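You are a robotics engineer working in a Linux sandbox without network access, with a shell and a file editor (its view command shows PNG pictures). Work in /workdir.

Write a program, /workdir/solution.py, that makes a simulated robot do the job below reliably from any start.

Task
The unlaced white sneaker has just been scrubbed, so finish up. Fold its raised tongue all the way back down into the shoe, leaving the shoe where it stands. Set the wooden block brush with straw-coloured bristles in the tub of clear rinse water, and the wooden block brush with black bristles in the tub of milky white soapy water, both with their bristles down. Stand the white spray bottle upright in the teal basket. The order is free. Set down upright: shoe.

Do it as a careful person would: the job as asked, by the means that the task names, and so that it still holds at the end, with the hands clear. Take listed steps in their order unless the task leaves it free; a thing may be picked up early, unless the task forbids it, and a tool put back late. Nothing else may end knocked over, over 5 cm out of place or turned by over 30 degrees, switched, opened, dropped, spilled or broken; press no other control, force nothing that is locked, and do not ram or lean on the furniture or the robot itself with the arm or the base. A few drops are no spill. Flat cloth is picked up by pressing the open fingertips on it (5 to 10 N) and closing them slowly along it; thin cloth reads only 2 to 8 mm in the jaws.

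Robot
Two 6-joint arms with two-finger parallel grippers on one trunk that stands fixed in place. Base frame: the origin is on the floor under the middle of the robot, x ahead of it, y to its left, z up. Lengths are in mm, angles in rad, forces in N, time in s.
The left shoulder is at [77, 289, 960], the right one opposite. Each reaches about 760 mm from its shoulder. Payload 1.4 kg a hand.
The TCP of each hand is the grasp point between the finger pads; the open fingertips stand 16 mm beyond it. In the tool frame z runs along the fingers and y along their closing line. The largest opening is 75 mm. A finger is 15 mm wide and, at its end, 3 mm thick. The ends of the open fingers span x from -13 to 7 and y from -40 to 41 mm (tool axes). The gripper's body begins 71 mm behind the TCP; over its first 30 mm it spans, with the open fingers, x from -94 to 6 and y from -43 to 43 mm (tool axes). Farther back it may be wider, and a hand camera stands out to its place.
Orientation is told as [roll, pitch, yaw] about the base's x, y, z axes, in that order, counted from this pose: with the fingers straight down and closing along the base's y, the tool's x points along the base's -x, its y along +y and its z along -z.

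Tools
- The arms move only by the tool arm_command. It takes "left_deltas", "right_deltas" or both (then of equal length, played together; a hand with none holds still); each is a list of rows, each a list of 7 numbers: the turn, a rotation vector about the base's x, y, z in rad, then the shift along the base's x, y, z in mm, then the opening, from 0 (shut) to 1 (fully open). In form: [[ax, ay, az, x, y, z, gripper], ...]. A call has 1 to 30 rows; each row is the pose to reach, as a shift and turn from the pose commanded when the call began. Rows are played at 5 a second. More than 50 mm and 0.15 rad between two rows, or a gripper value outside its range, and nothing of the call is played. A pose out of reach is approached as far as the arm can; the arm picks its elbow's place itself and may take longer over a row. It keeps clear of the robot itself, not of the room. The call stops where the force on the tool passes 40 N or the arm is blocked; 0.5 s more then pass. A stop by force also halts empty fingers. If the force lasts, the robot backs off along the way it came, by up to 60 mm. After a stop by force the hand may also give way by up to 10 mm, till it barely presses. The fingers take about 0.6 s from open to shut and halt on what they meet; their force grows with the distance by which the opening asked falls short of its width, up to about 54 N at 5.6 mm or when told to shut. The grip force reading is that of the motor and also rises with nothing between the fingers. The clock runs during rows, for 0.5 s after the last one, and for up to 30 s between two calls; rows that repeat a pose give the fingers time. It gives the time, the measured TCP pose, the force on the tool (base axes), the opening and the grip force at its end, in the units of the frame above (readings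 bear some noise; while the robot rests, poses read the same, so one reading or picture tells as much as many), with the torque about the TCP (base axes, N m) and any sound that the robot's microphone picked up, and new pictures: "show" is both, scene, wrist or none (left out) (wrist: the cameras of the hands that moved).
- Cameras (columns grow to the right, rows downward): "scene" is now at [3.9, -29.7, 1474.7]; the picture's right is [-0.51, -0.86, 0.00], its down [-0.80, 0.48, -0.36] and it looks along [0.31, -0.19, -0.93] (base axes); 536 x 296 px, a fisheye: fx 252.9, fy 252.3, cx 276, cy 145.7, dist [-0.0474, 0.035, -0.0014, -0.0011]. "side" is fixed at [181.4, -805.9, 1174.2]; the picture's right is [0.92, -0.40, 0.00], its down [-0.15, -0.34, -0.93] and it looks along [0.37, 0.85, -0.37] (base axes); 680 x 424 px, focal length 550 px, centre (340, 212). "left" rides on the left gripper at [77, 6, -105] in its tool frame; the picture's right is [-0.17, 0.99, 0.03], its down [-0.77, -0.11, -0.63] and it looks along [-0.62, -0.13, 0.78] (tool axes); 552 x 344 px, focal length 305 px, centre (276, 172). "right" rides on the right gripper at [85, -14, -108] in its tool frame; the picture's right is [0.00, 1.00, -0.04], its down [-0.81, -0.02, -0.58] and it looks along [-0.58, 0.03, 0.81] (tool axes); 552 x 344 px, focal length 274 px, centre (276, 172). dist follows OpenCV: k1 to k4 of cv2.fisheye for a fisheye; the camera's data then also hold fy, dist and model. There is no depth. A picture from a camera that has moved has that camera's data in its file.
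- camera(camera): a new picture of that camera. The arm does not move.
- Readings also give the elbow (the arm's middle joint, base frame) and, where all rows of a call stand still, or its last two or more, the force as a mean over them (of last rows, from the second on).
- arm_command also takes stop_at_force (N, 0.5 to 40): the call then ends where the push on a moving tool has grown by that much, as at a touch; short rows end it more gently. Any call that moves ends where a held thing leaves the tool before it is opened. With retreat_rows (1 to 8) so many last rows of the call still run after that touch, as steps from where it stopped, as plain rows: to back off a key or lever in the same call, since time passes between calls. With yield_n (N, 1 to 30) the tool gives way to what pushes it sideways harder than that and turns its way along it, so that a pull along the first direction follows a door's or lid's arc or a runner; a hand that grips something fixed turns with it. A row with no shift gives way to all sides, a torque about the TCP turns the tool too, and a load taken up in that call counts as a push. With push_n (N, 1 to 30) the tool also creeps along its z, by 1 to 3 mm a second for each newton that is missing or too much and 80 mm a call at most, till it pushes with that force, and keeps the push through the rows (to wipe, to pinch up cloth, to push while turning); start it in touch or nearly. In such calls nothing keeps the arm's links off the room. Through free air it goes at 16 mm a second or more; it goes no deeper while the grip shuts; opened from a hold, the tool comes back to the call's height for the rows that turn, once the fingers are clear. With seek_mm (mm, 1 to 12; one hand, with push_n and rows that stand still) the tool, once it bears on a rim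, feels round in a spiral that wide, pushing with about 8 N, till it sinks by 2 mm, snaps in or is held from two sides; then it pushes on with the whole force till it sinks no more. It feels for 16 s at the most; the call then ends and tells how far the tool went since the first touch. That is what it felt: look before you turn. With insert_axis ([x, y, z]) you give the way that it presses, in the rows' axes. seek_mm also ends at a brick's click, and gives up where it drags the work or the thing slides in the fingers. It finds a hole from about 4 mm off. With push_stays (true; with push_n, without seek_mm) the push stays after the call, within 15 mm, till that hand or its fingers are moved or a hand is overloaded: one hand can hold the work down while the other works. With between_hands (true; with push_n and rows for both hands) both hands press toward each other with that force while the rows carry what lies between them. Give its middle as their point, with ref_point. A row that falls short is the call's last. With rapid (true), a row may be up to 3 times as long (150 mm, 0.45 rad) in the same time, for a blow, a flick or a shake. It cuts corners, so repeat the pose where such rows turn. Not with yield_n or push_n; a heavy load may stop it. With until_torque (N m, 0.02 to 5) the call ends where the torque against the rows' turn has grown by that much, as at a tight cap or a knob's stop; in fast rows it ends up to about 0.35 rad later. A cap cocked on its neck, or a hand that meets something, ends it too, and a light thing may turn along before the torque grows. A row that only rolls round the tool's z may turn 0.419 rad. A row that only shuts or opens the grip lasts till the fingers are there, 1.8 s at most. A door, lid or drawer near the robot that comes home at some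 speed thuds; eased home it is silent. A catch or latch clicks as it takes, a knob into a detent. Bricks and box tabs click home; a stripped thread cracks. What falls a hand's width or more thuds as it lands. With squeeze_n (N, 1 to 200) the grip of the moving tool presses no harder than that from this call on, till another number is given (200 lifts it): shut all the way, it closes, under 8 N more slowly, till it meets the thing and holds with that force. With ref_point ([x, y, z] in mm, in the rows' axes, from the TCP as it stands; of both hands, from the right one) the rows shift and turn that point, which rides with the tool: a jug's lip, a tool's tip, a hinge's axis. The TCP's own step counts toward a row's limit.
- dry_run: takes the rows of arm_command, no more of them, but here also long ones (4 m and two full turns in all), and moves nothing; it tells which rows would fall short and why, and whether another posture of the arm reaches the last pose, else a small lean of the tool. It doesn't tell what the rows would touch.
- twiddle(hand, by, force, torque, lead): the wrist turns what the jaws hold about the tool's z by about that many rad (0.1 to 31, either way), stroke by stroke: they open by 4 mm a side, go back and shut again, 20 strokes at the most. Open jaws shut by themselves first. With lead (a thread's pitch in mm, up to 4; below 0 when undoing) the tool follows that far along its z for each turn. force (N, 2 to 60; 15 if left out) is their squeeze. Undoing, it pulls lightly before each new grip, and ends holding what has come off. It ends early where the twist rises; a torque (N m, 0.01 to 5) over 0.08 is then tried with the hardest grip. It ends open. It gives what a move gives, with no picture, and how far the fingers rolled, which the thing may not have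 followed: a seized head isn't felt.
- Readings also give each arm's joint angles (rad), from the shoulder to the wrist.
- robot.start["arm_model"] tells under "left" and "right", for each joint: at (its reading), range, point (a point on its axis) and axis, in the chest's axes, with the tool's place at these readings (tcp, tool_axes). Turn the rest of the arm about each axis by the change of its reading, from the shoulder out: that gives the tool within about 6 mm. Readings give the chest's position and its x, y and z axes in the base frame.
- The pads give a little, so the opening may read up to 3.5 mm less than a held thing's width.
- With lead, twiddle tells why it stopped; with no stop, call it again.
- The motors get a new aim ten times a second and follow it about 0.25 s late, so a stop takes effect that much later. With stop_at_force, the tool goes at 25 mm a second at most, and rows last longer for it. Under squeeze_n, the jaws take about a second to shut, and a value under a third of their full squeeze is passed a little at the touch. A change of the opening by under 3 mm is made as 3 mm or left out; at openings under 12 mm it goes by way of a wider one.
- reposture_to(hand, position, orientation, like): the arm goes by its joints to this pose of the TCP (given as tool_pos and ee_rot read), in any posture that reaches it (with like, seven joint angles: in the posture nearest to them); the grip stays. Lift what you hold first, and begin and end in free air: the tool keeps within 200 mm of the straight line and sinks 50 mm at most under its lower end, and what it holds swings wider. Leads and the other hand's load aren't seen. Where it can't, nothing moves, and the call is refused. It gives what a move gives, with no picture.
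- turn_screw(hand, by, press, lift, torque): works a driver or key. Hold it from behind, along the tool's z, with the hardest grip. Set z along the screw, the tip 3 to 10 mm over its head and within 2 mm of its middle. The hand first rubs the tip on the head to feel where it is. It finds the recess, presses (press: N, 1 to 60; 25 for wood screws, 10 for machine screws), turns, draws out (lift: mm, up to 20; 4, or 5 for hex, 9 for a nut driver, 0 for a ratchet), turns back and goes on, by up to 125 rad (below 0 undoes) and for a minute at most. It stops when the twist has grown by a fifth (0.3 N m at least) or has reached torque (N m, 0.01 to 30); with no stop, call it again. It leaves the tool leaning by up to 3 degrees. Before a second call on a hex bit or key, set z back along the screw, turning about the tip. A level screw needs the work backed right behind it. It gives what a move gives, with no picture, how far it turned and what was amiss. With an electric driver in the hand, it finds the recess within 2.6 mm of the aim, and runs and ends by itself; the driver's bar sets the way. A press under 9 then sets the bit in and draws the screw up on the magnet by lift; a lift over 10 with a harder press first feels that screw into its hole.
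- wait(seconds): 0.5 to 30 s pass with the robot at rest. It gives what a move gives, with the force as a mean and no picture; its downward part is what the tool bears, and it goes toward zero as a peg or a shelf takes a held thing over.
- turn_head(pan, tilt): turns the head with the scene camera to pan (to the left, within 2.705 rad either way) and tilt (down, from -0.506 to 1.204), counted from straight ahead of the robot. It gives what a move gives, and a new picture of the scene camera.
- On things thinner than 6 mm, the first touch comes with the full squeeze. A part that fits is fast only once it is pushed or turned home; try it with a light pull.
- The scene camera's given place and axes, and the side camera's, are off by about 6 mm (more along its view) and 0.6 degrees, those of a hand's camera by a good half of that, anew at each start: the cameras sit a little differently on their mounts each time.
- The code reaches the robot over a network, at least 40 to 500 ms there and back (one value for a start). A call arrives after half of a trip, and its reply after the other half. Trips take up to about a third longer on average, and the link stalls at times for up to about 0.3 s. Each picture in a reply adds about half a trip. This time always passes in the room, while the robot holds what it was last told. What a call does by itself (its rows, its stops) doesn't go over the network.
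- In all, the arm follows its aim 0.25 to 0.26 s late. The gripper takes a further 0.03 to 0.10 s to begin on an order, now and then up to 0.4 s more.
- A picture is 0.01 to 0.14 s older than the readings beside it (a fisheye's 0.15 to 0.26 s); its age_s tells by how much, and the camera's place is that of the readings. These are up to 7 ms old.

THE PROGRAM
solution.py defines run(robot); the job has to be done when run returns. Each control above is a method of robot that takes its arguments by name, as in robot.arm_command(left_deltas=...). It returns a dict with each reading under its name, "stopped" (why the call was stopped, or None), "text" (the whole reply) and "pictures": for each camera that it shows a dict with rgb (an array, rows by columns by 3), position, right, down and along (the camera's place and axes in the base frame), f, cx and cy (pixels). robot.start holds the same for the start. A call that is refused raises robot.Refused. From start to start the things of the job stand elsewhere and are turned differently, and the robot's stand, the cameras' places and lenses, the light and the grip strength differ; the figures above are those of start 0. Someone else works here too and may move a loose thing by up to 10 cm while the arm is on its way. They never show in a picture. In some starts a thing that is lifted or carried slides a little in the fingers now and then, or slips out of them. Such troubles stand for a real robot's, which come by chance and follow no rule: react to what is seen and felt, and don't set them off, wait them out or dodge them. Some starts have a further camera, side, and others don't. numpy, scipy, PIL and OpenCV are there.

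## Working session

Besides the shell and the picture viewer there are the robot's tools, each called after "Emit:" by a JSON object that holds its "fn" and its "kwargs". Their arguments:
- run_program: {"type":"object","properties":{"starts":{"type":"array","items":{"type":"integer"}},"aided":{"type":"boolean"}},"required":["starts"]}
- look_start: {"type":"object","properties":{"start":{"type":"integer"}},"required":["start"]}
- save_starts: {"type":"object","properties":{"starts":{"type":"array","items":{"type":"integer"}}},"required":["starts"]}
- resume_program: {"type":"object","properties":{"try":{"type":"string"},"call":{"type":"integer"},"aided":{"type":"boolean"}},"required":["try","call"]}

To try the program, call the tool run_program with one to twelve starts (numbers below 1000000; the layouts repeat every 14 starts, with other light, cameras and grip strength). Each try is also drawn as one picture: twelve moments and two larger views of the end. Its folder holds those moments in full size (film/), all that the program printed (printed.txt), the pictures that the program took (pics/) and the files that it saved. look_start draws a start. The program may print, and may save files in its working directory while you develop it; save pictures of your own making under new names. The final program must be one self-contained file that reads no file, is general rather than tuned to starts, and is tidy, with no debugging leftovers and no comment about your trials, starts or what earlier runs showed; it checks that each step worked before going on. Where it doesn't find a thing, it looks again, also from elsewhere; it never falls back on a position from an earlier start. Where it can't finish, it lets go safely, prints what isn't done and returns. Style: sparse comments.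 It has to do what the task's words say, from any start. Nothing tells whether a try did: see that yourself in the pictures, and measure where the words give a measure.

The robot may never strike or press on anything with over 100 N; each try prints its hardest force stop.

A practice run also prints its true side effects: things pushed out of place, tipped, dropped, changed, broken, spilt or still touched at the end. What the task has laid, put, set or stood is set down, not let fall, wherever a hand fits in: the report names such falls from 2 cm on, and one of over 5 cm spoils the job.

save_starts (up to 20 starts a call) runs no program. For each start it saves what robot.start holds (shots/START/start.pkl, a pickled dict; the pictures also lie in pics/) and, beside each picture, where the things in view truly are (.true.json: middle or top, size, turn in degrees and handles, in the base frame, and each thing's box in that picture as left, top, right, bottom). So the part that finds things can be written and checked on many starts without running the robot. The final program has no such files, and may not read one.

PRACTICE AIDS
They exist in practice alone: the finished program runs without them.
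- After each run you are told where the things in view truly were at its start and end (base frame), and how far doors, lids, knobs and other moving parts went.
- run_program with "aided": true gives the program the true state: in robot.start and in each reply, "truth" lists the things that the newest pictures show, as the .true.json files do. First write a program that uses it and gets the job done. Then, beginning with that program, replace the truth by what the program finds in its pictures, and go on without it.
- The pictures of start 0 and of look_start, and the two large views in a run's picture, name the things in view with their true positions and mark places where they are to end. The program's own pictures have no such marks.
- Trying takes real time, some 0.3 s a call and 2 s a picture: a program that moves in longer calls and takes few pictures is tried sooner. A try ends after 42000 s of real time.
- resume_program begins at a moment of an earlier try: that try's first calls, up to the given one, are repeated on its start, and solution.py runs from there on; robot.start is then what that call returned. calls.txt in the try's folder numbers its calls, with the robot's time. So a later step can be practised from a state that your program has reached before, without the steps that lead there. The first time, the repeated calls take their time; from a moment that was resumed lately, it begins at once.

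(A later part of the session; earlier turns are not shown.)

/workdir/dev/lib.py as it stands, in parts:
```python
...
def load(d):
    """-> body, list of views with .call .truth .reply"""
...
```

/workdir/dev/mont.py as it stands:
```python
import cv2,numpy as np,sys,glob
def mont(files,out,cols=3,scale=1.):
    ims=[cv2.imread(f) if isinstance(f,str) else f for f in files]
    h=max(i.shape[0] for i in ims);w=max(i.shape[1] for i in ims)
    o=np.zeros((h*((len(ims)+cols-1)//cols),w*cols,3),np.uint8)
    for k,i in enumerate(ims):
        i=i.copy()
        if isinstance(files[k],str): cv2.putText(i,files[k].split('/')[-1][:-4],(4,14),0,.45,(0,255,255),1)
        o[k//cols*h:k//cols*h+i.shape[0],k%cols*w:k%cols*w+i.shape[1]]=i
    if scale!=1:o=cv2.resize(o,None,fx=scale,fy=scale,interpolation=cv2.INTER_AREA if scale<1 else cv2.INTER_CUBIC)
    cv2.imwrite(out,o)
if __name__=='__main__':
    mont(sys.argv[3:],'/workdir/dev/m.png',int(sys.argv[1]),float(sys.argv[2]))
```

```bash
cd /workdir && cat src/e_job.py; cat dev/harness.py; cat dev/lib.py; cat dev/cache.py
```

```text
# ---------------------------------------------------------------- the job

@dataclass
class Grip:
    """A way to hold a thing: the tool's pose in the thing's own frame."""
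    side: str
    point: np.ndarray
    axes: np.ndarray
    opening: float = OPENING

    def pose(self, thing, lean=0.0):
        axes = rot([0, 0, thing.yaw]) @ self.axes
        return thing.place(self.point), axes @ rot([0, -lean, 0])


def shifted(pose, shift):
    return pose[0] + shift, pose[1]


def line(start, goal, step=15):
    turn = rotvec(goal[1] @ start[1].T)
    count = int(max(norm(goal[0] - start[0]), 150 * norm(turn)) / step) + 1
    return [(start[0] + (goal[0] - start[0]) * t, rot(turn * t) @ start[1])
            for t in np.arange(1, count + 1) / count]


class Mover(Body):
    """Moves the hands among the known things."""

    def __init__(self, robot):
        super().__init__(robot)
        self.things = {}
        self.load = {side: np.zeros((0, 4)) for side in SIDES}

    @property
    def table(self):
        return self.calibration.table

    def gaps(self, poses, balls, skip=(), table=True):
        """For each pose, the least distance of the balls (tool frame) from the things."""
        centres = np.array([point + balls[:, :3] @ axes.T for point, axes in poses])
        gap = centres[..., 2] - self.table if table else np.full(centres.shape[:2], 999.0)
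        for name, thing in self.things.items():
            if name not in skip:
                gap = np.minimum(gap, thing.distance(centres))
        return (gap - balls[:, 3]).min(1)

    def balls(self, side):
        return np.vstack([hand_balls(self.width(side)), self.load[side]])

    def reach(self, side, poses):
        return min(self.solve(side, *pose)[1] for pose in poses)

    def bearing(self, side, point):
        x, y, _ = point - self.chains[side].base
        return np.arctan2(y, x)

    def within_reach(self, side, pose):
        """The pose, leaning outward and drawn in as far as the arm needs."""
        bearing = self.bearing(side, pose[0])
        for step in range(14):
            eased = (pose[0] - 3 * step * heading(bearing),
                     rot(heading(bearing - np.pi / 2) * 2.5 * step * DEG) @ pose[1])
            if self.reach(side, [eased]) > 7:
                break
        return eased

    def station(self, side, radius, inward, tilt=0.0, twist=0.0):
        """A pose high over the table; angles in degrees, toward the robot's middle."""
        base, sign = self.chains[side].base, -SIDES[side] * DEG
        return (base + radius * heading(sign * inward) + 65 * UP,
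                aim(sign * inward, tilt * DEG) @ rot([0, 0, -sign * twist]))

    def route(self, side, goal):
        """The lowest way to the goal that keeps well clear of all things."""
        start, balls = self.pose(side), self.balls(side)
        best = -np.inf, None
        for level in min(start[0][2], goal[0][2]) + np.arange(0, 300, 25):
            over = [self.within_reach(side, shifted(p, (level - p[0][2]) * UP)) if level > p[0][2] else p
                    for p in (start, goal)]
            path = [start] + line(start, over[0]) + self.swing(side, *over, 24) + line(over[1], goal)
            gaps = self.gaps(path, balls)
            points = np.array([point for point, _ in path])
            needed = np.minimum.reduce([gaps[0] + 0.2 * np.maximum(norm(points - points[0], axis=1) - 50, 0),
                                        gaps[-1] + 0.2 * np.maximum(norm(points - points[-1], axis=1) - 30, 0),
                                        np.full(len(path), 28)])
            spare = (gaps - needed).min()
            if spare > best[0] + 1:
                best = spare, path[1:], gaps.min() - min(gaps[0], gaps[-1], 6)
            if spare > -3:
                break
        dbg('  route', side, best[0], best[2], level - self.table)
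        if best[2] < -4:
            raise Trouble("no free way for the hand")
        return best[1]

    def travel(self, side, goal, speed=170):
        for _ in range(3):
            if not self.follow(side, self.route(side, goal), speed):
                raise Trouble("the arm was stopped: %s" % self.reply["stopped"])
            point, axes = self.pose(side)
            if norm(point - goal[0]) < 20 and norm(rotvec(axes @ goal[1].T)) < 5 * DEG:
                return
        raise Trouble("the hand does not get to its place")

    def park(self, side):
        self.travel(side, self.station(side, 260, -55, 3))


class Job(Mover):

    def survey(self):
        for side in SIDES:
            point, axes = self.pose(side)
            rise = max(self.station(side, 0, 0)[0][2] - point[2], 0)
            self.follow(side, [self.within_reach(side, (point + z * UP, axes))
                               for z in np.linspace(0, rise, 8)[1:]], 90)
            self.opening[side] = OPENING
            self.park(side)
        self.head_view()
        views = []
        for side in SIDES:
            for station in ((220, -10, 3, 15), (270, 33, 4, -30), (420, 25, 14, -32), (410, -5, 14, 28),
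                            (370, 5, 12, 80)):
                self.travel(side, self.station(side, *station))
                views.append(self.hand_view(side))
            self.park(side)
        self.calibration.begin(views)
        self.find_all([self.head_view()] + views)

    def look(self, side):
        view = self.hand_view(side)
        self.calibration.add([view])
        return view

    def look_at(self, side, target, distance, bearing=None, slant=15 * DEG):
        """Takes a picture of a place, as nearly as may be from that bearing and slant."""
        outward = self.bearing(side, target)
        bearing = outward if bearing is None else bearing
        wish = aim(bearing, slant)[:, 2]
        ranked = []
        for yaw, tilt, roll in product(range(-100, 101, 20), range(-10, 41, 10), (-30, -15, 0, 15, 30)):
            axes = aim(outward + yaw * DEG, tilt * DEG, roll * DEG)
            sight = axes @ [-0.3, 0, 0.954]
            for extra in (0, 40, 90):
                cost = norm(sight - wish) + abs(wrap(outward + yaw * DEG - bearing)) * 0.1 + extra / 300
                ranked.append((cost, (target - (distance + extra) * sight - axes @ [84, 0, -107], axes)))
        balls = self.balls(side)
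        for _, pose in sorted(ranked, key=lambda entry: entry[0]):
            if self.reach(side, [pose]) > 8 and self.gaps([pose], balls)[0] > 30:
                self.travel(side, pose)
                return self.look(side)
        raise Trouble("no place to look from")

    def grips(self, name):
        thing = self.things[name]
        length, width, height = thing.size
        for side, tilt in product(SIDES, np.arange(15, 51, 5) * DEG):
            if thing.kind == "bottle":
                for turn in np.arange(-75, 76, 15) * DEG:
                    yaw = self.bearing(side, thing.foot) + turn - thing.yaw
                    yield (Grip(side, 0.62 * height * UP, aim(yaw, tilt)),
                           2 * abs(turn) + 8 * abs(tilt - 35 * DEG))
            else:
                for yaw, back, spare in product((0, np.pi), (0, 0.1, 0.2), (34, 22)):
                    point = 0.8 * height * UP - back * length * heading(yaw)
                    yield (Grip(side, point, aim(yaw, tilt), min(width + spare, OPENING)),
                           15 * back + 8 * abs(tilt - 25 * DEG) + (34 - spare) / 6)

    def spots(self, grip, name, target):
        """Ways to set the held thing down in a container, best first: merit, thing there, tool pose."""
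        thing, box = self.things[name], self.things[target]
        own = np.arctan2(-grip.axes[1, 0], -grip.axes[0, 0])
        outward = self.bearing(grip.side, box.foot)
        if thing.kind == "bottle":
            ways = product(product((-0.2, -0.1, 0, 0.1, 0.2), (-0.12, 0, 0.12)),
                           outward + np.arange(-30, 31, 15) * DEG, (0,))
            hand, enough = hand_balls(thing.size[1] + 16), 20
        else:
            along = outward + wrap(box.yaw - outward, np.pi)
            ways = product(product((-0.07, -0.035, 0, 0.035, 0.07), (0,)),
                           along + np.arange(-14, 15, 7) * DEG, (0, 5 * DEG, 10 * DEG))
            hand, enough = hand_balls(thing.size[1] + 8), 12
        found = []
        for shares, yaw, lean in ways:
            there = replace(thing, foot=box.place(np.r_[box.size[:2] * shares, 4]), yaw=yaw - own)
            pose = grip.pose(there, lean)
            reach = self.reach(grip.side, [pose, shifted(pose, 0.6 * box.size[2] * UP)])
            if reach > 4:
                found.append((min(reach, 14) / 3 - 30 * lean - 5 * norm(shares), there, pose))
        if not found:
            return []
        sweep = [shifted(pose, z * UP) for _, _, pose in found for z in (0, 25)]
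        gaps = self.gaps(sweep, hand, [name], table=False).reshape(-1, 2).min(1)
        low = self.gaps([pose for _, _, pose in found], hand[hand[:, 2] < -50], self.things) - 5
        walls = [box.distance(thing_balls(there)[:, :3]).min() - 3 for _, there, _ in found]
        spots = [(merit + min(gap, under, enough) + min(wall, enough), there, pose)
                 for (merit, there, pose), gap, under, wall in zip(found, gaps, low, walls)
                 if min(gap, under, wall) > -2]
        return sorted(spots, key=lambda spot: -spot[0])

    def approach(self, grip, thing):
        """From above and behind the grasp pose down to it."""
        pose = grip.pose(thing)
        back = UP - pose[1][:, 2]
        hover = shifted(pose, back / norm(back) * (95 if thing.kind == "bottle" else 65))
        return [hover] + line(hover, pose, 25)

    def choose_grip(self, name, target):
        thing, placings, best = self.things[name], {}, (-np.inf, None)
        for grip, cost in self.grips(name):
            way = self.approach(grip, thing)
            reach = self.reach(grip.side, [way[0], way[-1]])
            gap = self.gaps(way, hand_balls(grip.opening), [name], table=False).min() if reach > 4 else -1
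            if gap > 2:
                key = grip.side, round(grip.axes[2, 2], 3), round(abs(grip.point[0]))
                if key not in placings:
                    placings[key] = self.spots(grip, name, target)[:1]
                for merit, _, _ in placings[key]:
                    merit += min(gap, 18) + min(reach, 14) / 3 - cost
                    if merit > best[0]:
                        best = merit, grip
                        info = key, gap, reach, placings[key][0][0]  #dbg
        if best[1]: dbg('grip', name, best[0], *info)
        return best

    def put(self, name, target):
        thing = self.things[name]
        side = "left" if thing.kind == "bottle" else "right"
        box = self.things[target]
        self.look_at(side, box.top, 290, slant=30 * DEG)
        self.look_at(side, (thing.top + thing.foot) / 2, 260)
        self.find_all([])
        for attempt in range(3):
            thing = self.things[name]
            _, grip = self.choose_grip(name, target)
            if grip.side != side:
                self.park(side)
            side = grip.side
            way = self.approach(grip, thing)
            self.opening[side] = grip.opening
            self.travel(side, way[0])
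            self.look(side)
            self.find_all([])
            if norm(self.things[name].foot - thing.foot) > 4:
                dbg('MOVED at hover', name, self.things[name].foot - thing.foot)
                continue
            self.follow(side, way[1:-1] + [shifted(way[-1], -3 * UP)], 60)
            self.settle(side, *way[-1])
            self.hand_view(side)
            self.find_all([])
            if norm(self.things[name].foot - thing.foot) > 4:
                dbg('MOVED at grasp', name, self.things[name].foot - thing.foot)
                self.follow(side, way[::-1], 60)
                continue
            break
        self.jaws(side, 0, squeeze_n=25)
        _, there, pose = self.spots(grip, name, target)[0]
        box = self.things[target]
        balls = thing_balls(self.things.pop(name))
        point, axes = self.pose(side)
        self.load[side] = np.c_[(balls[:, :3] - point) @ axes, balls[:, 3]]
        try:
            if not self.follow(side, [shifted(way[-1], 35 * UP)], 70):
                raise Trouble(self.reply["stopped"])
            self.hand_view(side)
            over = self.within_reach(side, shifted(pose, (box.size[2] + 22) * UP))
            self.travel(side, over, 130)
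            self.hand_view(side); self.head_view()
            if not self.follow(side, [shifted(pose, 0.6 * box.size[2] * UP), shifted(pose, 10 * UP)], 70):
                raise Trouble(self.reply["stopped"])
            self.settle(side, *pose)
            dbg('lower to', self.calibration.reading_for(side, *pose)[0])
            for _ in range(5):
                self.command(side, [shifted(self.commanded[side], -4 * UP)] * 2)
            self.hand_view(side)
            self.jaws(side, self.width(side) + (20 if thing.kind == 'bottle' else 12))
            self.things[name] = there
            self.follow(side, [shifted(pose, 0.6 * box.size[2] * UP), shifted(over, 5 * UP)], 70)
        except Trouble as e:
            dbg('TROUBLE', e)
            self.hand_view(side); self.head_view()
            self.find_all([])
        self.load[side] = np.zeros((0, 4))
        self.opening[side] = OPENING
        self.look_at(side, box.top, 270, slant=25 * DEG)
        self.park(side)
        self.head_view()

    def fold_way(self, yaw, tilt):
        """The tool's poses as its shut fingertips lead the tongue down along its arc."""
        shoe, axes = self.things["shoe"], aim(yaw, tilt)
        inset = 0.25 * TONGUE_LENGTH * shoe.size[0]
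        tips = [shoe.tongue_point(angle) - inset * UP if angle + TONGUE_SLOPE > np.pi / 2
                else shoe.tongue_point(angle, 0.75) for angle in np.linspace(TONGUE_OPEN, 0, 13)]
        front = tips[0] - 25 * heading(shoe.yaw)
        return [(tip - axes @ [-10, 0, 15], axes) for tip in [front + 50 * UP - 15 * heading(shoe.yaw), front] + tips]

    def fold(self):
        shoe = self.things["shoe"]
        best = -np.inf, None, None
        for side, turn, tilt in product(SIDES, np.arange(-45, 46, 15) * DEG, np.arange(40, 66, 5) * DEG):
            way = self.fold_way(shoe.yaw + turn, tilt)
            reach, gap = self.reach(side, way), self.gaps(way, hand_balls(10), ["shoe"]).min()
            merit = min(reach, 15) + min(gap, 25) - 15 * abs(turn) - 15 * abs(tilt - 45 * DEG)
            if reach > 4 and gap > 5 and merit > best[0]:
                best = merit, side, way
                info = side, turn / DEG, tilt / DEG, reach, gap  #dbg
        dbg('fold', *info)
        _, side, way = best
        self.look_at(side, shoe.tongue_point(0, 0), 300)
        self.opening[side] = 12
        self.travel(side, way[0])
        self.follow(side, way[1:], 60)
        for _ in range(3):
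            self.command(side, [shifted(self.commanded[side], -4 * UP)] * 2)
        self.things["shoe"] = replace(shoe, tongue=(0,))
        self.follow(side, [self.within_reach(side, shifted(way[-1], 60 * UP))], 70)
        self.opening[side] = OPENING
        self.look_at(side, shoe.tongue_point(0, 0.5), 280, shoe.yaw - SIDES[side] * np.pi / 2, 45 * DEG)
        self.tell()
        self.park(side)
        self.head_view()

    def tell(self):
        T = self.robot.truth
        dbg('tongue', T['sneaker tongue']['now'], T['sneaker tongue']['pivot'])

    def find_all(self, views):
        T = self.robot.truth
        if views: dbg('table', self.table, T['pale shoe brush']['foot_top_z'][0], len(self.calibration.links), self.calibration.state[1:])
        for name, kind, key in (('shoe', 'shoe', 'unlaced white sneaker'), ('pale brush', 'brush', 'pale shoe brush'), ('black brush', 'brush', 'black bristle brush'),
                                ('rinse tub', 'tub', 'rinse water box'), ('soapy tub', 'tub', 'soapy water box'), ('bottle', 'bottle', 'shoe cleaner bottle'), ('basket', 'basket', 'teal basket')):
            t = T[key]; size = np.array(t['size']); yaw = t['yaw'] * DEG
            if kind == 'tub': size = size[[1, 0, 2]]; yaw += np.pi / 2
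            if kind == 'shoe': yaw = wrap(yaw + np.pi)
            if kind == 'bottle': size[2] *= 1.204
            self.things[name] = Thing(kind, np.r_[t['centre'][:2], self.table], yaw, size, (T['sneaker tongue']['now'] * DEG,) if kind == 'shoe' else ())


def run(robot):
    job = Job(robot)
    job.survey()
    job.put("bottle", "basket")
    job.fold()
    todo = [("pale brush", "rinse tub"), ("black brush", "soapy tub")]
    todo.sort(key=lambda pair: -job.choose_grip(*pair)[0])
    for pair in todo:
        job.put(*pair)

# ---- development harness
import pickle, time, traceback, zlib
np.set_printoptions(precision=1,suppress=True,linewidth=220)
_LOG=[]
def dbg(*a):
    open('dbg.txt','a').write(' '.join(('%.2f'%x if isinstance(x,(float,np.floating)) else str(x)) for x in a)+'\n')
class Recorder:
    def __init__(s,robot):
        s._r=robot;s.start=robot.start;s.Refused=robot.Refused;_LOG.append(('start',{},robot.start));s.truth={}
        s._t(robot.start)
    def _t(s,r):
        for t in r.get('truth') or []: s.truth[t['name']]=t
    def __getattr__(s,name):
        f=getattr(s._r,name)
        def call(**kw):
            r=f(**kw);_LOG.append((name,kw,r));s._t(r)
            if name=='arm_command':
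                for h in('left','right'):
                    if h+'_deltas' in kw:
                        extra=[l[:200] for l in r['text'].split('\n') if not l.startswith(('left_','right_','chest','head','clock')) and 'joints allow' not in l]
                        dbg('   #%d'%(len(_LOG)-1),h[0],len(kw[h+'_deltas']),'d',np.array(kw[h+'_deltas'][-1][3:6]),'at',np.array(r[h+'_tool_pos']),'F',np.array(r[h+'_ft_force']),'w',r[h+'_gripper_width'],r[h+'_grip_force'],*extra)
            else: dbg('   #%d'%(len(_LOG)-1),name,*kw.values())
            return r
        return call
_run=run
def run(robot):
    t=time.process_time()
    try: _run(Recorder(robot))
    except Exception:
        dbg(traceback.format_exc()); raise
    finally:
        dbg('cpu',time.process_time()-t)
        pickle.dump(_LOG,open('log.pkl','wb'))
import glob,pickle,time,sys,os
for _f in sorted(glob.glob('/workdir/src/*.py')): exec(compile(open(_f).read(),_f,'exec'))
np.set_printoptions(precision=1,suppress=True,linewidth=220)
def dbg(*a): pass
sys.path.insert(0,'/workdir/dev')
from mont import mont
NAMES=(('shoe', 'shoe', 'unlaced white sneaker'), ('pale brush', 'brush', 'pale shoe brush'), ('black brush', 'brush', 'black bristle brush'),
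  ('rinse tub', 'tub', 'rinse water box'), ('soapy tub', 'tub', 'soapy water box'), ('bottle', 'bottle', 'shoe cleaner bottle'), ('basket', 'basket', 'teal basket'))
class Fake:
    def __init__(s,start): s.start=start
    def camera(s,**k): return s.r
    turn_head=camera
def load(d):
    """-> body, list of views with .call .truth .reply"""
    L=pickle.load(open(d+'/log.pkl','rb'))
    f=Fake(L[0][2]);b=Body(f);T={}
    for n,kw,r in L[::-1]:
        for t in r.get('truth') or []: T[t['name']]=t
    V=[]
    for i,(n,kw,r) in enumerate(L):
        T=dict(T)
        for t in r.get('truth') or []: T[t['name']]=t
        f.r=r
        if n=='camera' and kw['camera'] in SIDES: v=b.hand_view(kw['camera']);v.w=b.width(v.side);v.rgb=r['pictures'][v.side]['rgb'];v.grip=b.reply[v.side+'_grip_force']
        else:
            if n!='camera': b.reply=r
            continue
        v.call,v.truth=i,T;V.append(v)
    return b,V,L
def table_of(T): return T['unlaced white sneaker']['foot_top_z'][0]
def cached(d,which=1):
    b,V,L=load(d);st,E=pickle.load(open(d+'/cal.pkl','rb'))[which]
    b.calibration.state=st;V=V[:len(E)]
    for v,e in zip(V,E): v.correct(e)
    return b,V
def coloured(d,which=1,n=10):
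    b,V=cached(d,which)
    cast={h:colour_cast([v for v in V[:n] if v.side==h]) for h in SIDES}
    for v in V: v.read_colours(cast[v.side])
    return b,V
def draw(v,parts,S=1,im=None,col=(0,255,0)):
    if im is None: im=cv2.resize(v.rgb[...,::-1],None,fx=S,fy=S,interpolation=cv2.INTER_CUBIC)
    for solids in parts.values():
        if ((np.vstack(solids)-v.origin)@v.axes[:,2]).min()<10: continue
        B,N=v.outline(solids,2)
        for x,y in (v.project(B@np.vstack(solids))+.5)*S-.5:
            if abs(x)+abs(y)<9999: cv2.circle(im,(int(round(x)),int(round(y))),0,col,-1)
    return im
exec(open('/workdir/dev/lib.py').read())
cv2.setNumThreads(1)
def job(d):
    b,V,L=load(d);c=b.calibration
    z=table_of(V[0].truth)
    c.begin(V[:10]);out='%s table %.1f '%(d[-7:],c.table-z)
    first=(c.state.copy(),[v.error for v in V[:10]])
    for v in V[10:]:
        if v.grip<5: c.add([v])
    for v in V[10:]:
        if v.grip>=5: v.correct(c.camera_modes(v)@c.state[c.SLOTS[v.side]])
    pickle.dump((first,(c.state,[v.error for v in V])),open(d+'/cal.pkl','wb'))
    return out+'%.1f mount %s %s'%(c.table-z,(c.state-c.expected)[14:17],(c.state-c.expected)[30:])
from multiprocessing import Pool
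for o in Pool(2).imap(job,sys.argv[1:]): print(o)
```

```bash
cd /workdir && cat dev/learn.py; cat dev/t13.py; cat dev/t12.py; cat dev/mont.py; cat dev/track.py; ls runs; python3 -c "
import pickle,json
L=pickle.load(open('runs/007_start7/log.pkl','rb'))
T={}
for n,k,r in L[:60]:
    for t in r.get('truth') or []: T[t['name']]=t
for t in T.values(): print({k:v for k,v in t.items() if k not in('box',)})
"
```

```text
exec(open('/workdir/dev/lib.py').read())
cv2.setNumThreads(1)
def ring(z, length, width, radius, x=0, y=0):
    turns = np.repeat(np.arange(4), 4) * 90 + np.tile([0, 30, 60, 90], 4)
    corners = np.repeat([(1, 1), (-1, 1), (-1, -1), (1, -1)], 4, 0) * [length / 2 - radius, width / 2 - radius]
    return np.c_[corners + radius * np.c_[np.cos(turns * DEG), np.sin(turns * DEG)] + [x, y], np.full(16, z)]
K={
'brush':((100,34.5,35),('pale brush','black brush'),[19,99,34,4,34.5],[4,2,1,2,1],lambda g:{'wood':[np.vstack([ring(g[0],*g[1:4]),ring(g[4],*g[1:4])])]}),
'pale':((100,34.5,35),('pale brush',),[19,99,34,4,34.5],[4,2,1,2,1],lambda g:{'wood':[np.vstack([ring(g[0],*g[1:4]),ring(g[4],*g[1:4])])]}),
'black':((100,34.5,35),('black brush',),[19,99,34,4,34.5],[4,2,1,2,1],lambda g:{'wood':[np.vstack([ring(g[0],*g[1:4]),ring(g[4],*g[1:4])])]}),
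'tub':((168,113,60),('rinse tub','soapy tub'),[54,168,113,20,60],[3,2,2,4,1],lambda g:{'rim':[np.vstack([ring(g[0],*g[1:4]),ring(g[4],*g[1:4])])]}),
'basket':((233,156,121),('basket',),[200,130,25,233,156,28,121],[10,10,5,2,2,5,1],lambda g:{'teal':[np.vstack([ring(1,*g[:3]),ring(g[6],*g[3:6])])]}),
'bottle':((49,49,167),('bottle',),[49,116,126,36,27,146,127],[1,4,3,4,2,3,2],lambda g:{'white':[np.vstack([ring(z,d,d,d/2) for z,d in((2,g[0]),(g[1],g[0]),(g[2],g[3]))])],'black':[np.vstack([ring(z,g[4],g[4],g[4]/2) for z in g[5:7]])]}),
'shoe':((271,104,105),('shoe',),[165,102,48,-52,0, 45,130,80,38,-58,0, 78,50,50,-15, 160,80,36,55,0, 102,40,55,108,0],[10,5,5,5,5, 6,10,8,5,6,5, 8,10,8,8, 10,5,5,5,5, 4,10,8,6,5],
   lambda g:{'white':[np.vstack([ring(14,*g[:5]),ring(*g[5:11]),ring(*g[11:14],20,g[14])]),np.vstack([ring(10,*g[15:20]),ring(*g[11:14],20,g[14]),ring(*g[20:23],20,*g[23:25])])]}),
}
def true_pose(T,name):
    key=[k for n,_,k in NAMES if n==name][0];t=T[key];size=np.array(t['size']);yaw=t['yaw']*DEG
    if 'tub' in name: size=size[[1,0,2]];yaw+=np.pi/2
    if name=='shoe': yaw+=np.pi
    if name=='bottle': size[2]*=1.204
    return np.r_[t['centre'][:2],t['foot_top_z'][0]],yaw,size
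def learn(kind):
    nom,names,g,gs,shape=K[kind];g=np.array(g,float);gs=np.array(gs,float);I=[]
    for d in sorted(glob.glob('runs/00[567]*')):
        b,V=coloured(d)
        for v in V: v.cues={k:v.cues[k] for k in shape(g)};v.looks=v.logs=None
        for name in names:
            p,yaw,size=true_pose(V[9].truth,name);p[2]=b.calibration.table
            vs=[v for v in V if v.grip<5 and norm(true_pose(v.truth,name)[0][:2]-p[:2])<1.5 and v.origin[2]>p[2]+size[2]+60 and v.sample(v.clear,(p+size[2]*.7*UP)[None,None])[0,0]]
            I.append([p,yaw,size/nom,vs,np.zeros(4)])
    def put(parts,e): return {c:[e[0]+e[4][:3]+(s*e[2])@rot([0,0,e[1]+e[4][3]*DEG]).T for s in ss] for c,ss in parts.items()}
    for it in range(4):
        sc=[];S=[]
        for e in I:
            x,s=fit_outline(lambda x:put(shape(g),e[:4]+[x*[6,6,.3,1]]),4,[(v,v.clear) for v in e[3]],(10,7,5,3,2) if kind!='shoe' else(14,10,7,5));e[4]=x*[6,6,.3,1];sc.append(s)
            for v in e[3]:
                u=copy(v);R=rot([0,0,e[1]+e[4][3]*DEG]);u.origin=(v.origin-e[0]-e[4][:3])@R/e[2];u.axes=e[2][:,None]*(R.T@v.axes);S.append((u,v.clear))
        x,s=fit_outline(lambda x:shape(g+gs*x),len(g),S,(6,4,3,2) if kind!='shoe' else (12,9,6,4));g=g+gs*x
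    print(kind,g,'score',np.round(sc,2).tolist(),'views',[len(e[3]) for e in I],np.mean([e[4] for e in I],0),np.std([e[4] for e in I],0))
    ims=[]
    for e in I[::len(I)//7]:
        v=e[3][np.random.randint(len(e[3]))];x,y=v.project(e[0]+nom[2]/2*UP);f=norm(e[0]-v.origin)/v.focal*200/max(nom)
        im=draw(v,put(shape(g),e),f);ims.append(cv2.getRectSubPix(im,(260,260),(x*f,y*f)))
    return ims
if __name__=='__main__':
    from multiprocessing import Pool
    mont(sum(Pool(2,maxtasksperchild=1).map(learn,sys.argv[1:],1),[]),'dev/m.png',7)
exec(open('/workdir/dev/lib.py').read())
ims=[]
for d in sys.argv[1:]:
    b,V=coloured(d,0);z=b.calibration.table
    for look,h in(('wood',33),('teal',115),('rim',58),('white',30),('white',122)):
        g=table_grid((540,0),(330,560),4,z+h*z/730)
        W=[v.sample(v.clear,g).astype(np.float32)*(((v.origin[2]-g[...,2])/norm(v.origin-g,axis=-1))**3) for v in V]
        m=sum(w*v.sample(v.looks[look],g) for v,w in zip(V,W))/(sum(W)+.15)
        ims.append(cv2.cvtColor((m[::-1,::-1]*255).astype(np.uint8),8))
mont(ims,'dev/m.png',5,1.3)
exec(open('/workdir/dev/lib.py').read())
ims=[]
for d in sys.argv[1:]:
    b,V=cached(d,0)
    ims+=[v.rgb[...,::-1] for v in V]
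mont(ims,'dev/m.png',5,.68)
import cv2,numpy as np,sys,glob
def mont(files,out,cols=3,scale=1.):
    ims=[cv2.imread(f) if isinstance(f,str) else f for f in files]
    h=max(i.shape[0] for i in ims);w=max(i.shape[1] for i in ims)
    o=np.zeros((h*((len(ims)+cols-1)//cols),w*cols,3),np.uint8)
    for k,i in enumerate(ims):
        i=i.copy()
        if isinstance(files[k],str): cv2.putText(i,files[k].split('/')[-1][:-4],(4,14),0,.45,(0,255,255),1)
        o[k//cols*h:k//cols*h+i.shape[0],k%cols*w:k%cols*w+i.shape[1]]=i
    if scale!=1:o=cv2.resize(o,None,fx=scale,fy=scale,interpolation=cv2.INTER_AREA if scale<1 else cv2.INTER_CUBIC)
    cv2.imwrite(out,o)
if __name__=='__main__':
    mont(sys.argv[3:],'/workdir/dev/m.png',int(sys.argv[1]),float(sys.argv[2]))
import pickle,sys
L=pickle.load(open(sys.argv[1]+'/log.pkl','rb'))
last={}
for i,(n,kw,r) in enumerate(L):
    for t in r.get('truth') or []:
        if any(k in t['name'] for k in sys.argv[2:]) and 'tilt' in t:
            s=str([t[k] for k in('centre','yaw','tilt','foot_top_z')])
            if last.get(t['name'])!=s: print(i,t['name'],s);last[t['name']]=s
003_start0
003_start9
004_start0
004_start1
004_start5
004_start9
005_start1
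006_start0
006_start2
006_start3
006_start4
006_start5
006_start6
007_start10
007_start11
007_start12
007_start13
007_start7
007_start8
007_start9
008_start0
008_start11
008_start12
008_start6
{'name': 'sneaker tongue', 'centre': [452.0, 132.0, 911.0], 'handles': [[423.0, 131.0, 943.0]], 'moves': 'turns', 'axis': [0.04, -1.0, 0.0], 'pivot': [490.0, 133.0, 849.0], 'now': 97.4, 'shut_open': [0.0, 115.0]}
{'name': 'pale shoe brush', 'centre': [436.0, -289.0, 794.0], 'size': [113.0, 36.0, 40.0], 'yaw': 46.0, 'tilt': 0, 'foot_top_z': [774.0, 814.0]}
{'name': 'rinse box', 'top': [668.0, -174.0, 779.0], 'size': [71.0, 110.0], 'yaw': -90.0}
{'name': 'black bristle brush', 'centre': [353.0, -65.0, 793.0], 'size': [109.0, 40.0, 38.0], 'yaw': 93.0, 'tilt': 0, 'foot_top_z': [774.0, 812.0]}
{'name': 'suds box', 'top': [636.0, -9.0, 779.0], 'size': [79.0, 114.0], 'yaw': -71.0}
{'name': 'shoe cleaner bottle', 'centre': [578.0, 357.0, 852.0], 'size': [52.0, 52.0, 147.0], 'yaw': 95.0, 'tilt': 0, 'foot_top_z': [778.0, 925.0]}
{'name': 'shoe cleaner spray top', 'centre': [578.0, 357.0, 924.0], 'size': [29.0, 29.0, 23.0], 'yaw': 95.0, 'tilt': 0, 'foot_top_z': [912.0, 935.0]}
{'name': 'shoe cleaner spray button', 'centre': [578.0, 357.0, 948.0], 'handles': [[578.0, 357.0, 955.0]], 'moves': 'slides', 'axis': [0.0, 0.0, -1.0], 'now': -0.0, 'shut_open': [0.0, 6.0]}
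{'name': 'teal basket', 'centre': [574.0, 357.0, 838.0], 'size': [248.0, 168.0, 127.0], 'yaw': -63.0, 'tilt': 0, 'foot_top_z': [774.0, 901.0]}
{'name': 'unlaced white sneaker', 'centre': [546.0, 136.0, 830.0], 'size': [288.0, 111.0, 112.0], 'yaw': -178.0, 'tilt': 0, 'foot_top_z': [774.0, 886.0]}
{'name': 'rinse water box', 'centre': [668.0, -174.0, 809.0], 'size': [119.0, 185.0, 69.0], 'yaw': -90.0, 'tilt': 0, 'foot_top_z': [774.0, 843.0]}
{'name': 'black trainer', 'centre': [703.0, -404.0, 830.0], 'size': [281.0, 108.0, 111.0], 'yaw': 100.0, 'tilt': 0, 'foot_top_z': [774.0, 886.0]}
{'name': 'soapy water box', 'centre': [636.0, -9.0, 807.0], 'size': [130.0, 188.0, 65.0], 'yaw': -71.0, 'tilt': 0, 'foot_top_z': [774.0, 839.0]}
{'name': 'basket', 'top': [574.0, 357.0, 778.0], 'size': [203.0, 123.0], 'yaw': -63.0}
{'name': 'lime eraser block', 'centre': [965.0, 214.0, 786.0], 'size': [39.0, 14.0, 10.0], 'yaw': -14.0, 'tilt': 0, 'foot_top_z': [781.0, 791.0]}
{'name': 'black buffing cloth', 'centre': [987.0, 267.0, 801.0], 'corners': [[1025.0, 256.0, 803.0], [985.0, 304.0, 802.0], [947.0, 274.0, 784.0], [981.0, 230.0, 798.0]], 'top_z': 810.0, 'own_corners': [[947.0, 274.0, 784.0], [981.0, 230.0, 798.0], [998.0, 231.0, 807.0], [961.0, 279.0, 804.0]], 'lies_open': 0.63}
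```

```bash
cd /workdir && python3 dev/t12.py runs/007_start7 runs/007_start10
```

```text
(no output)
```

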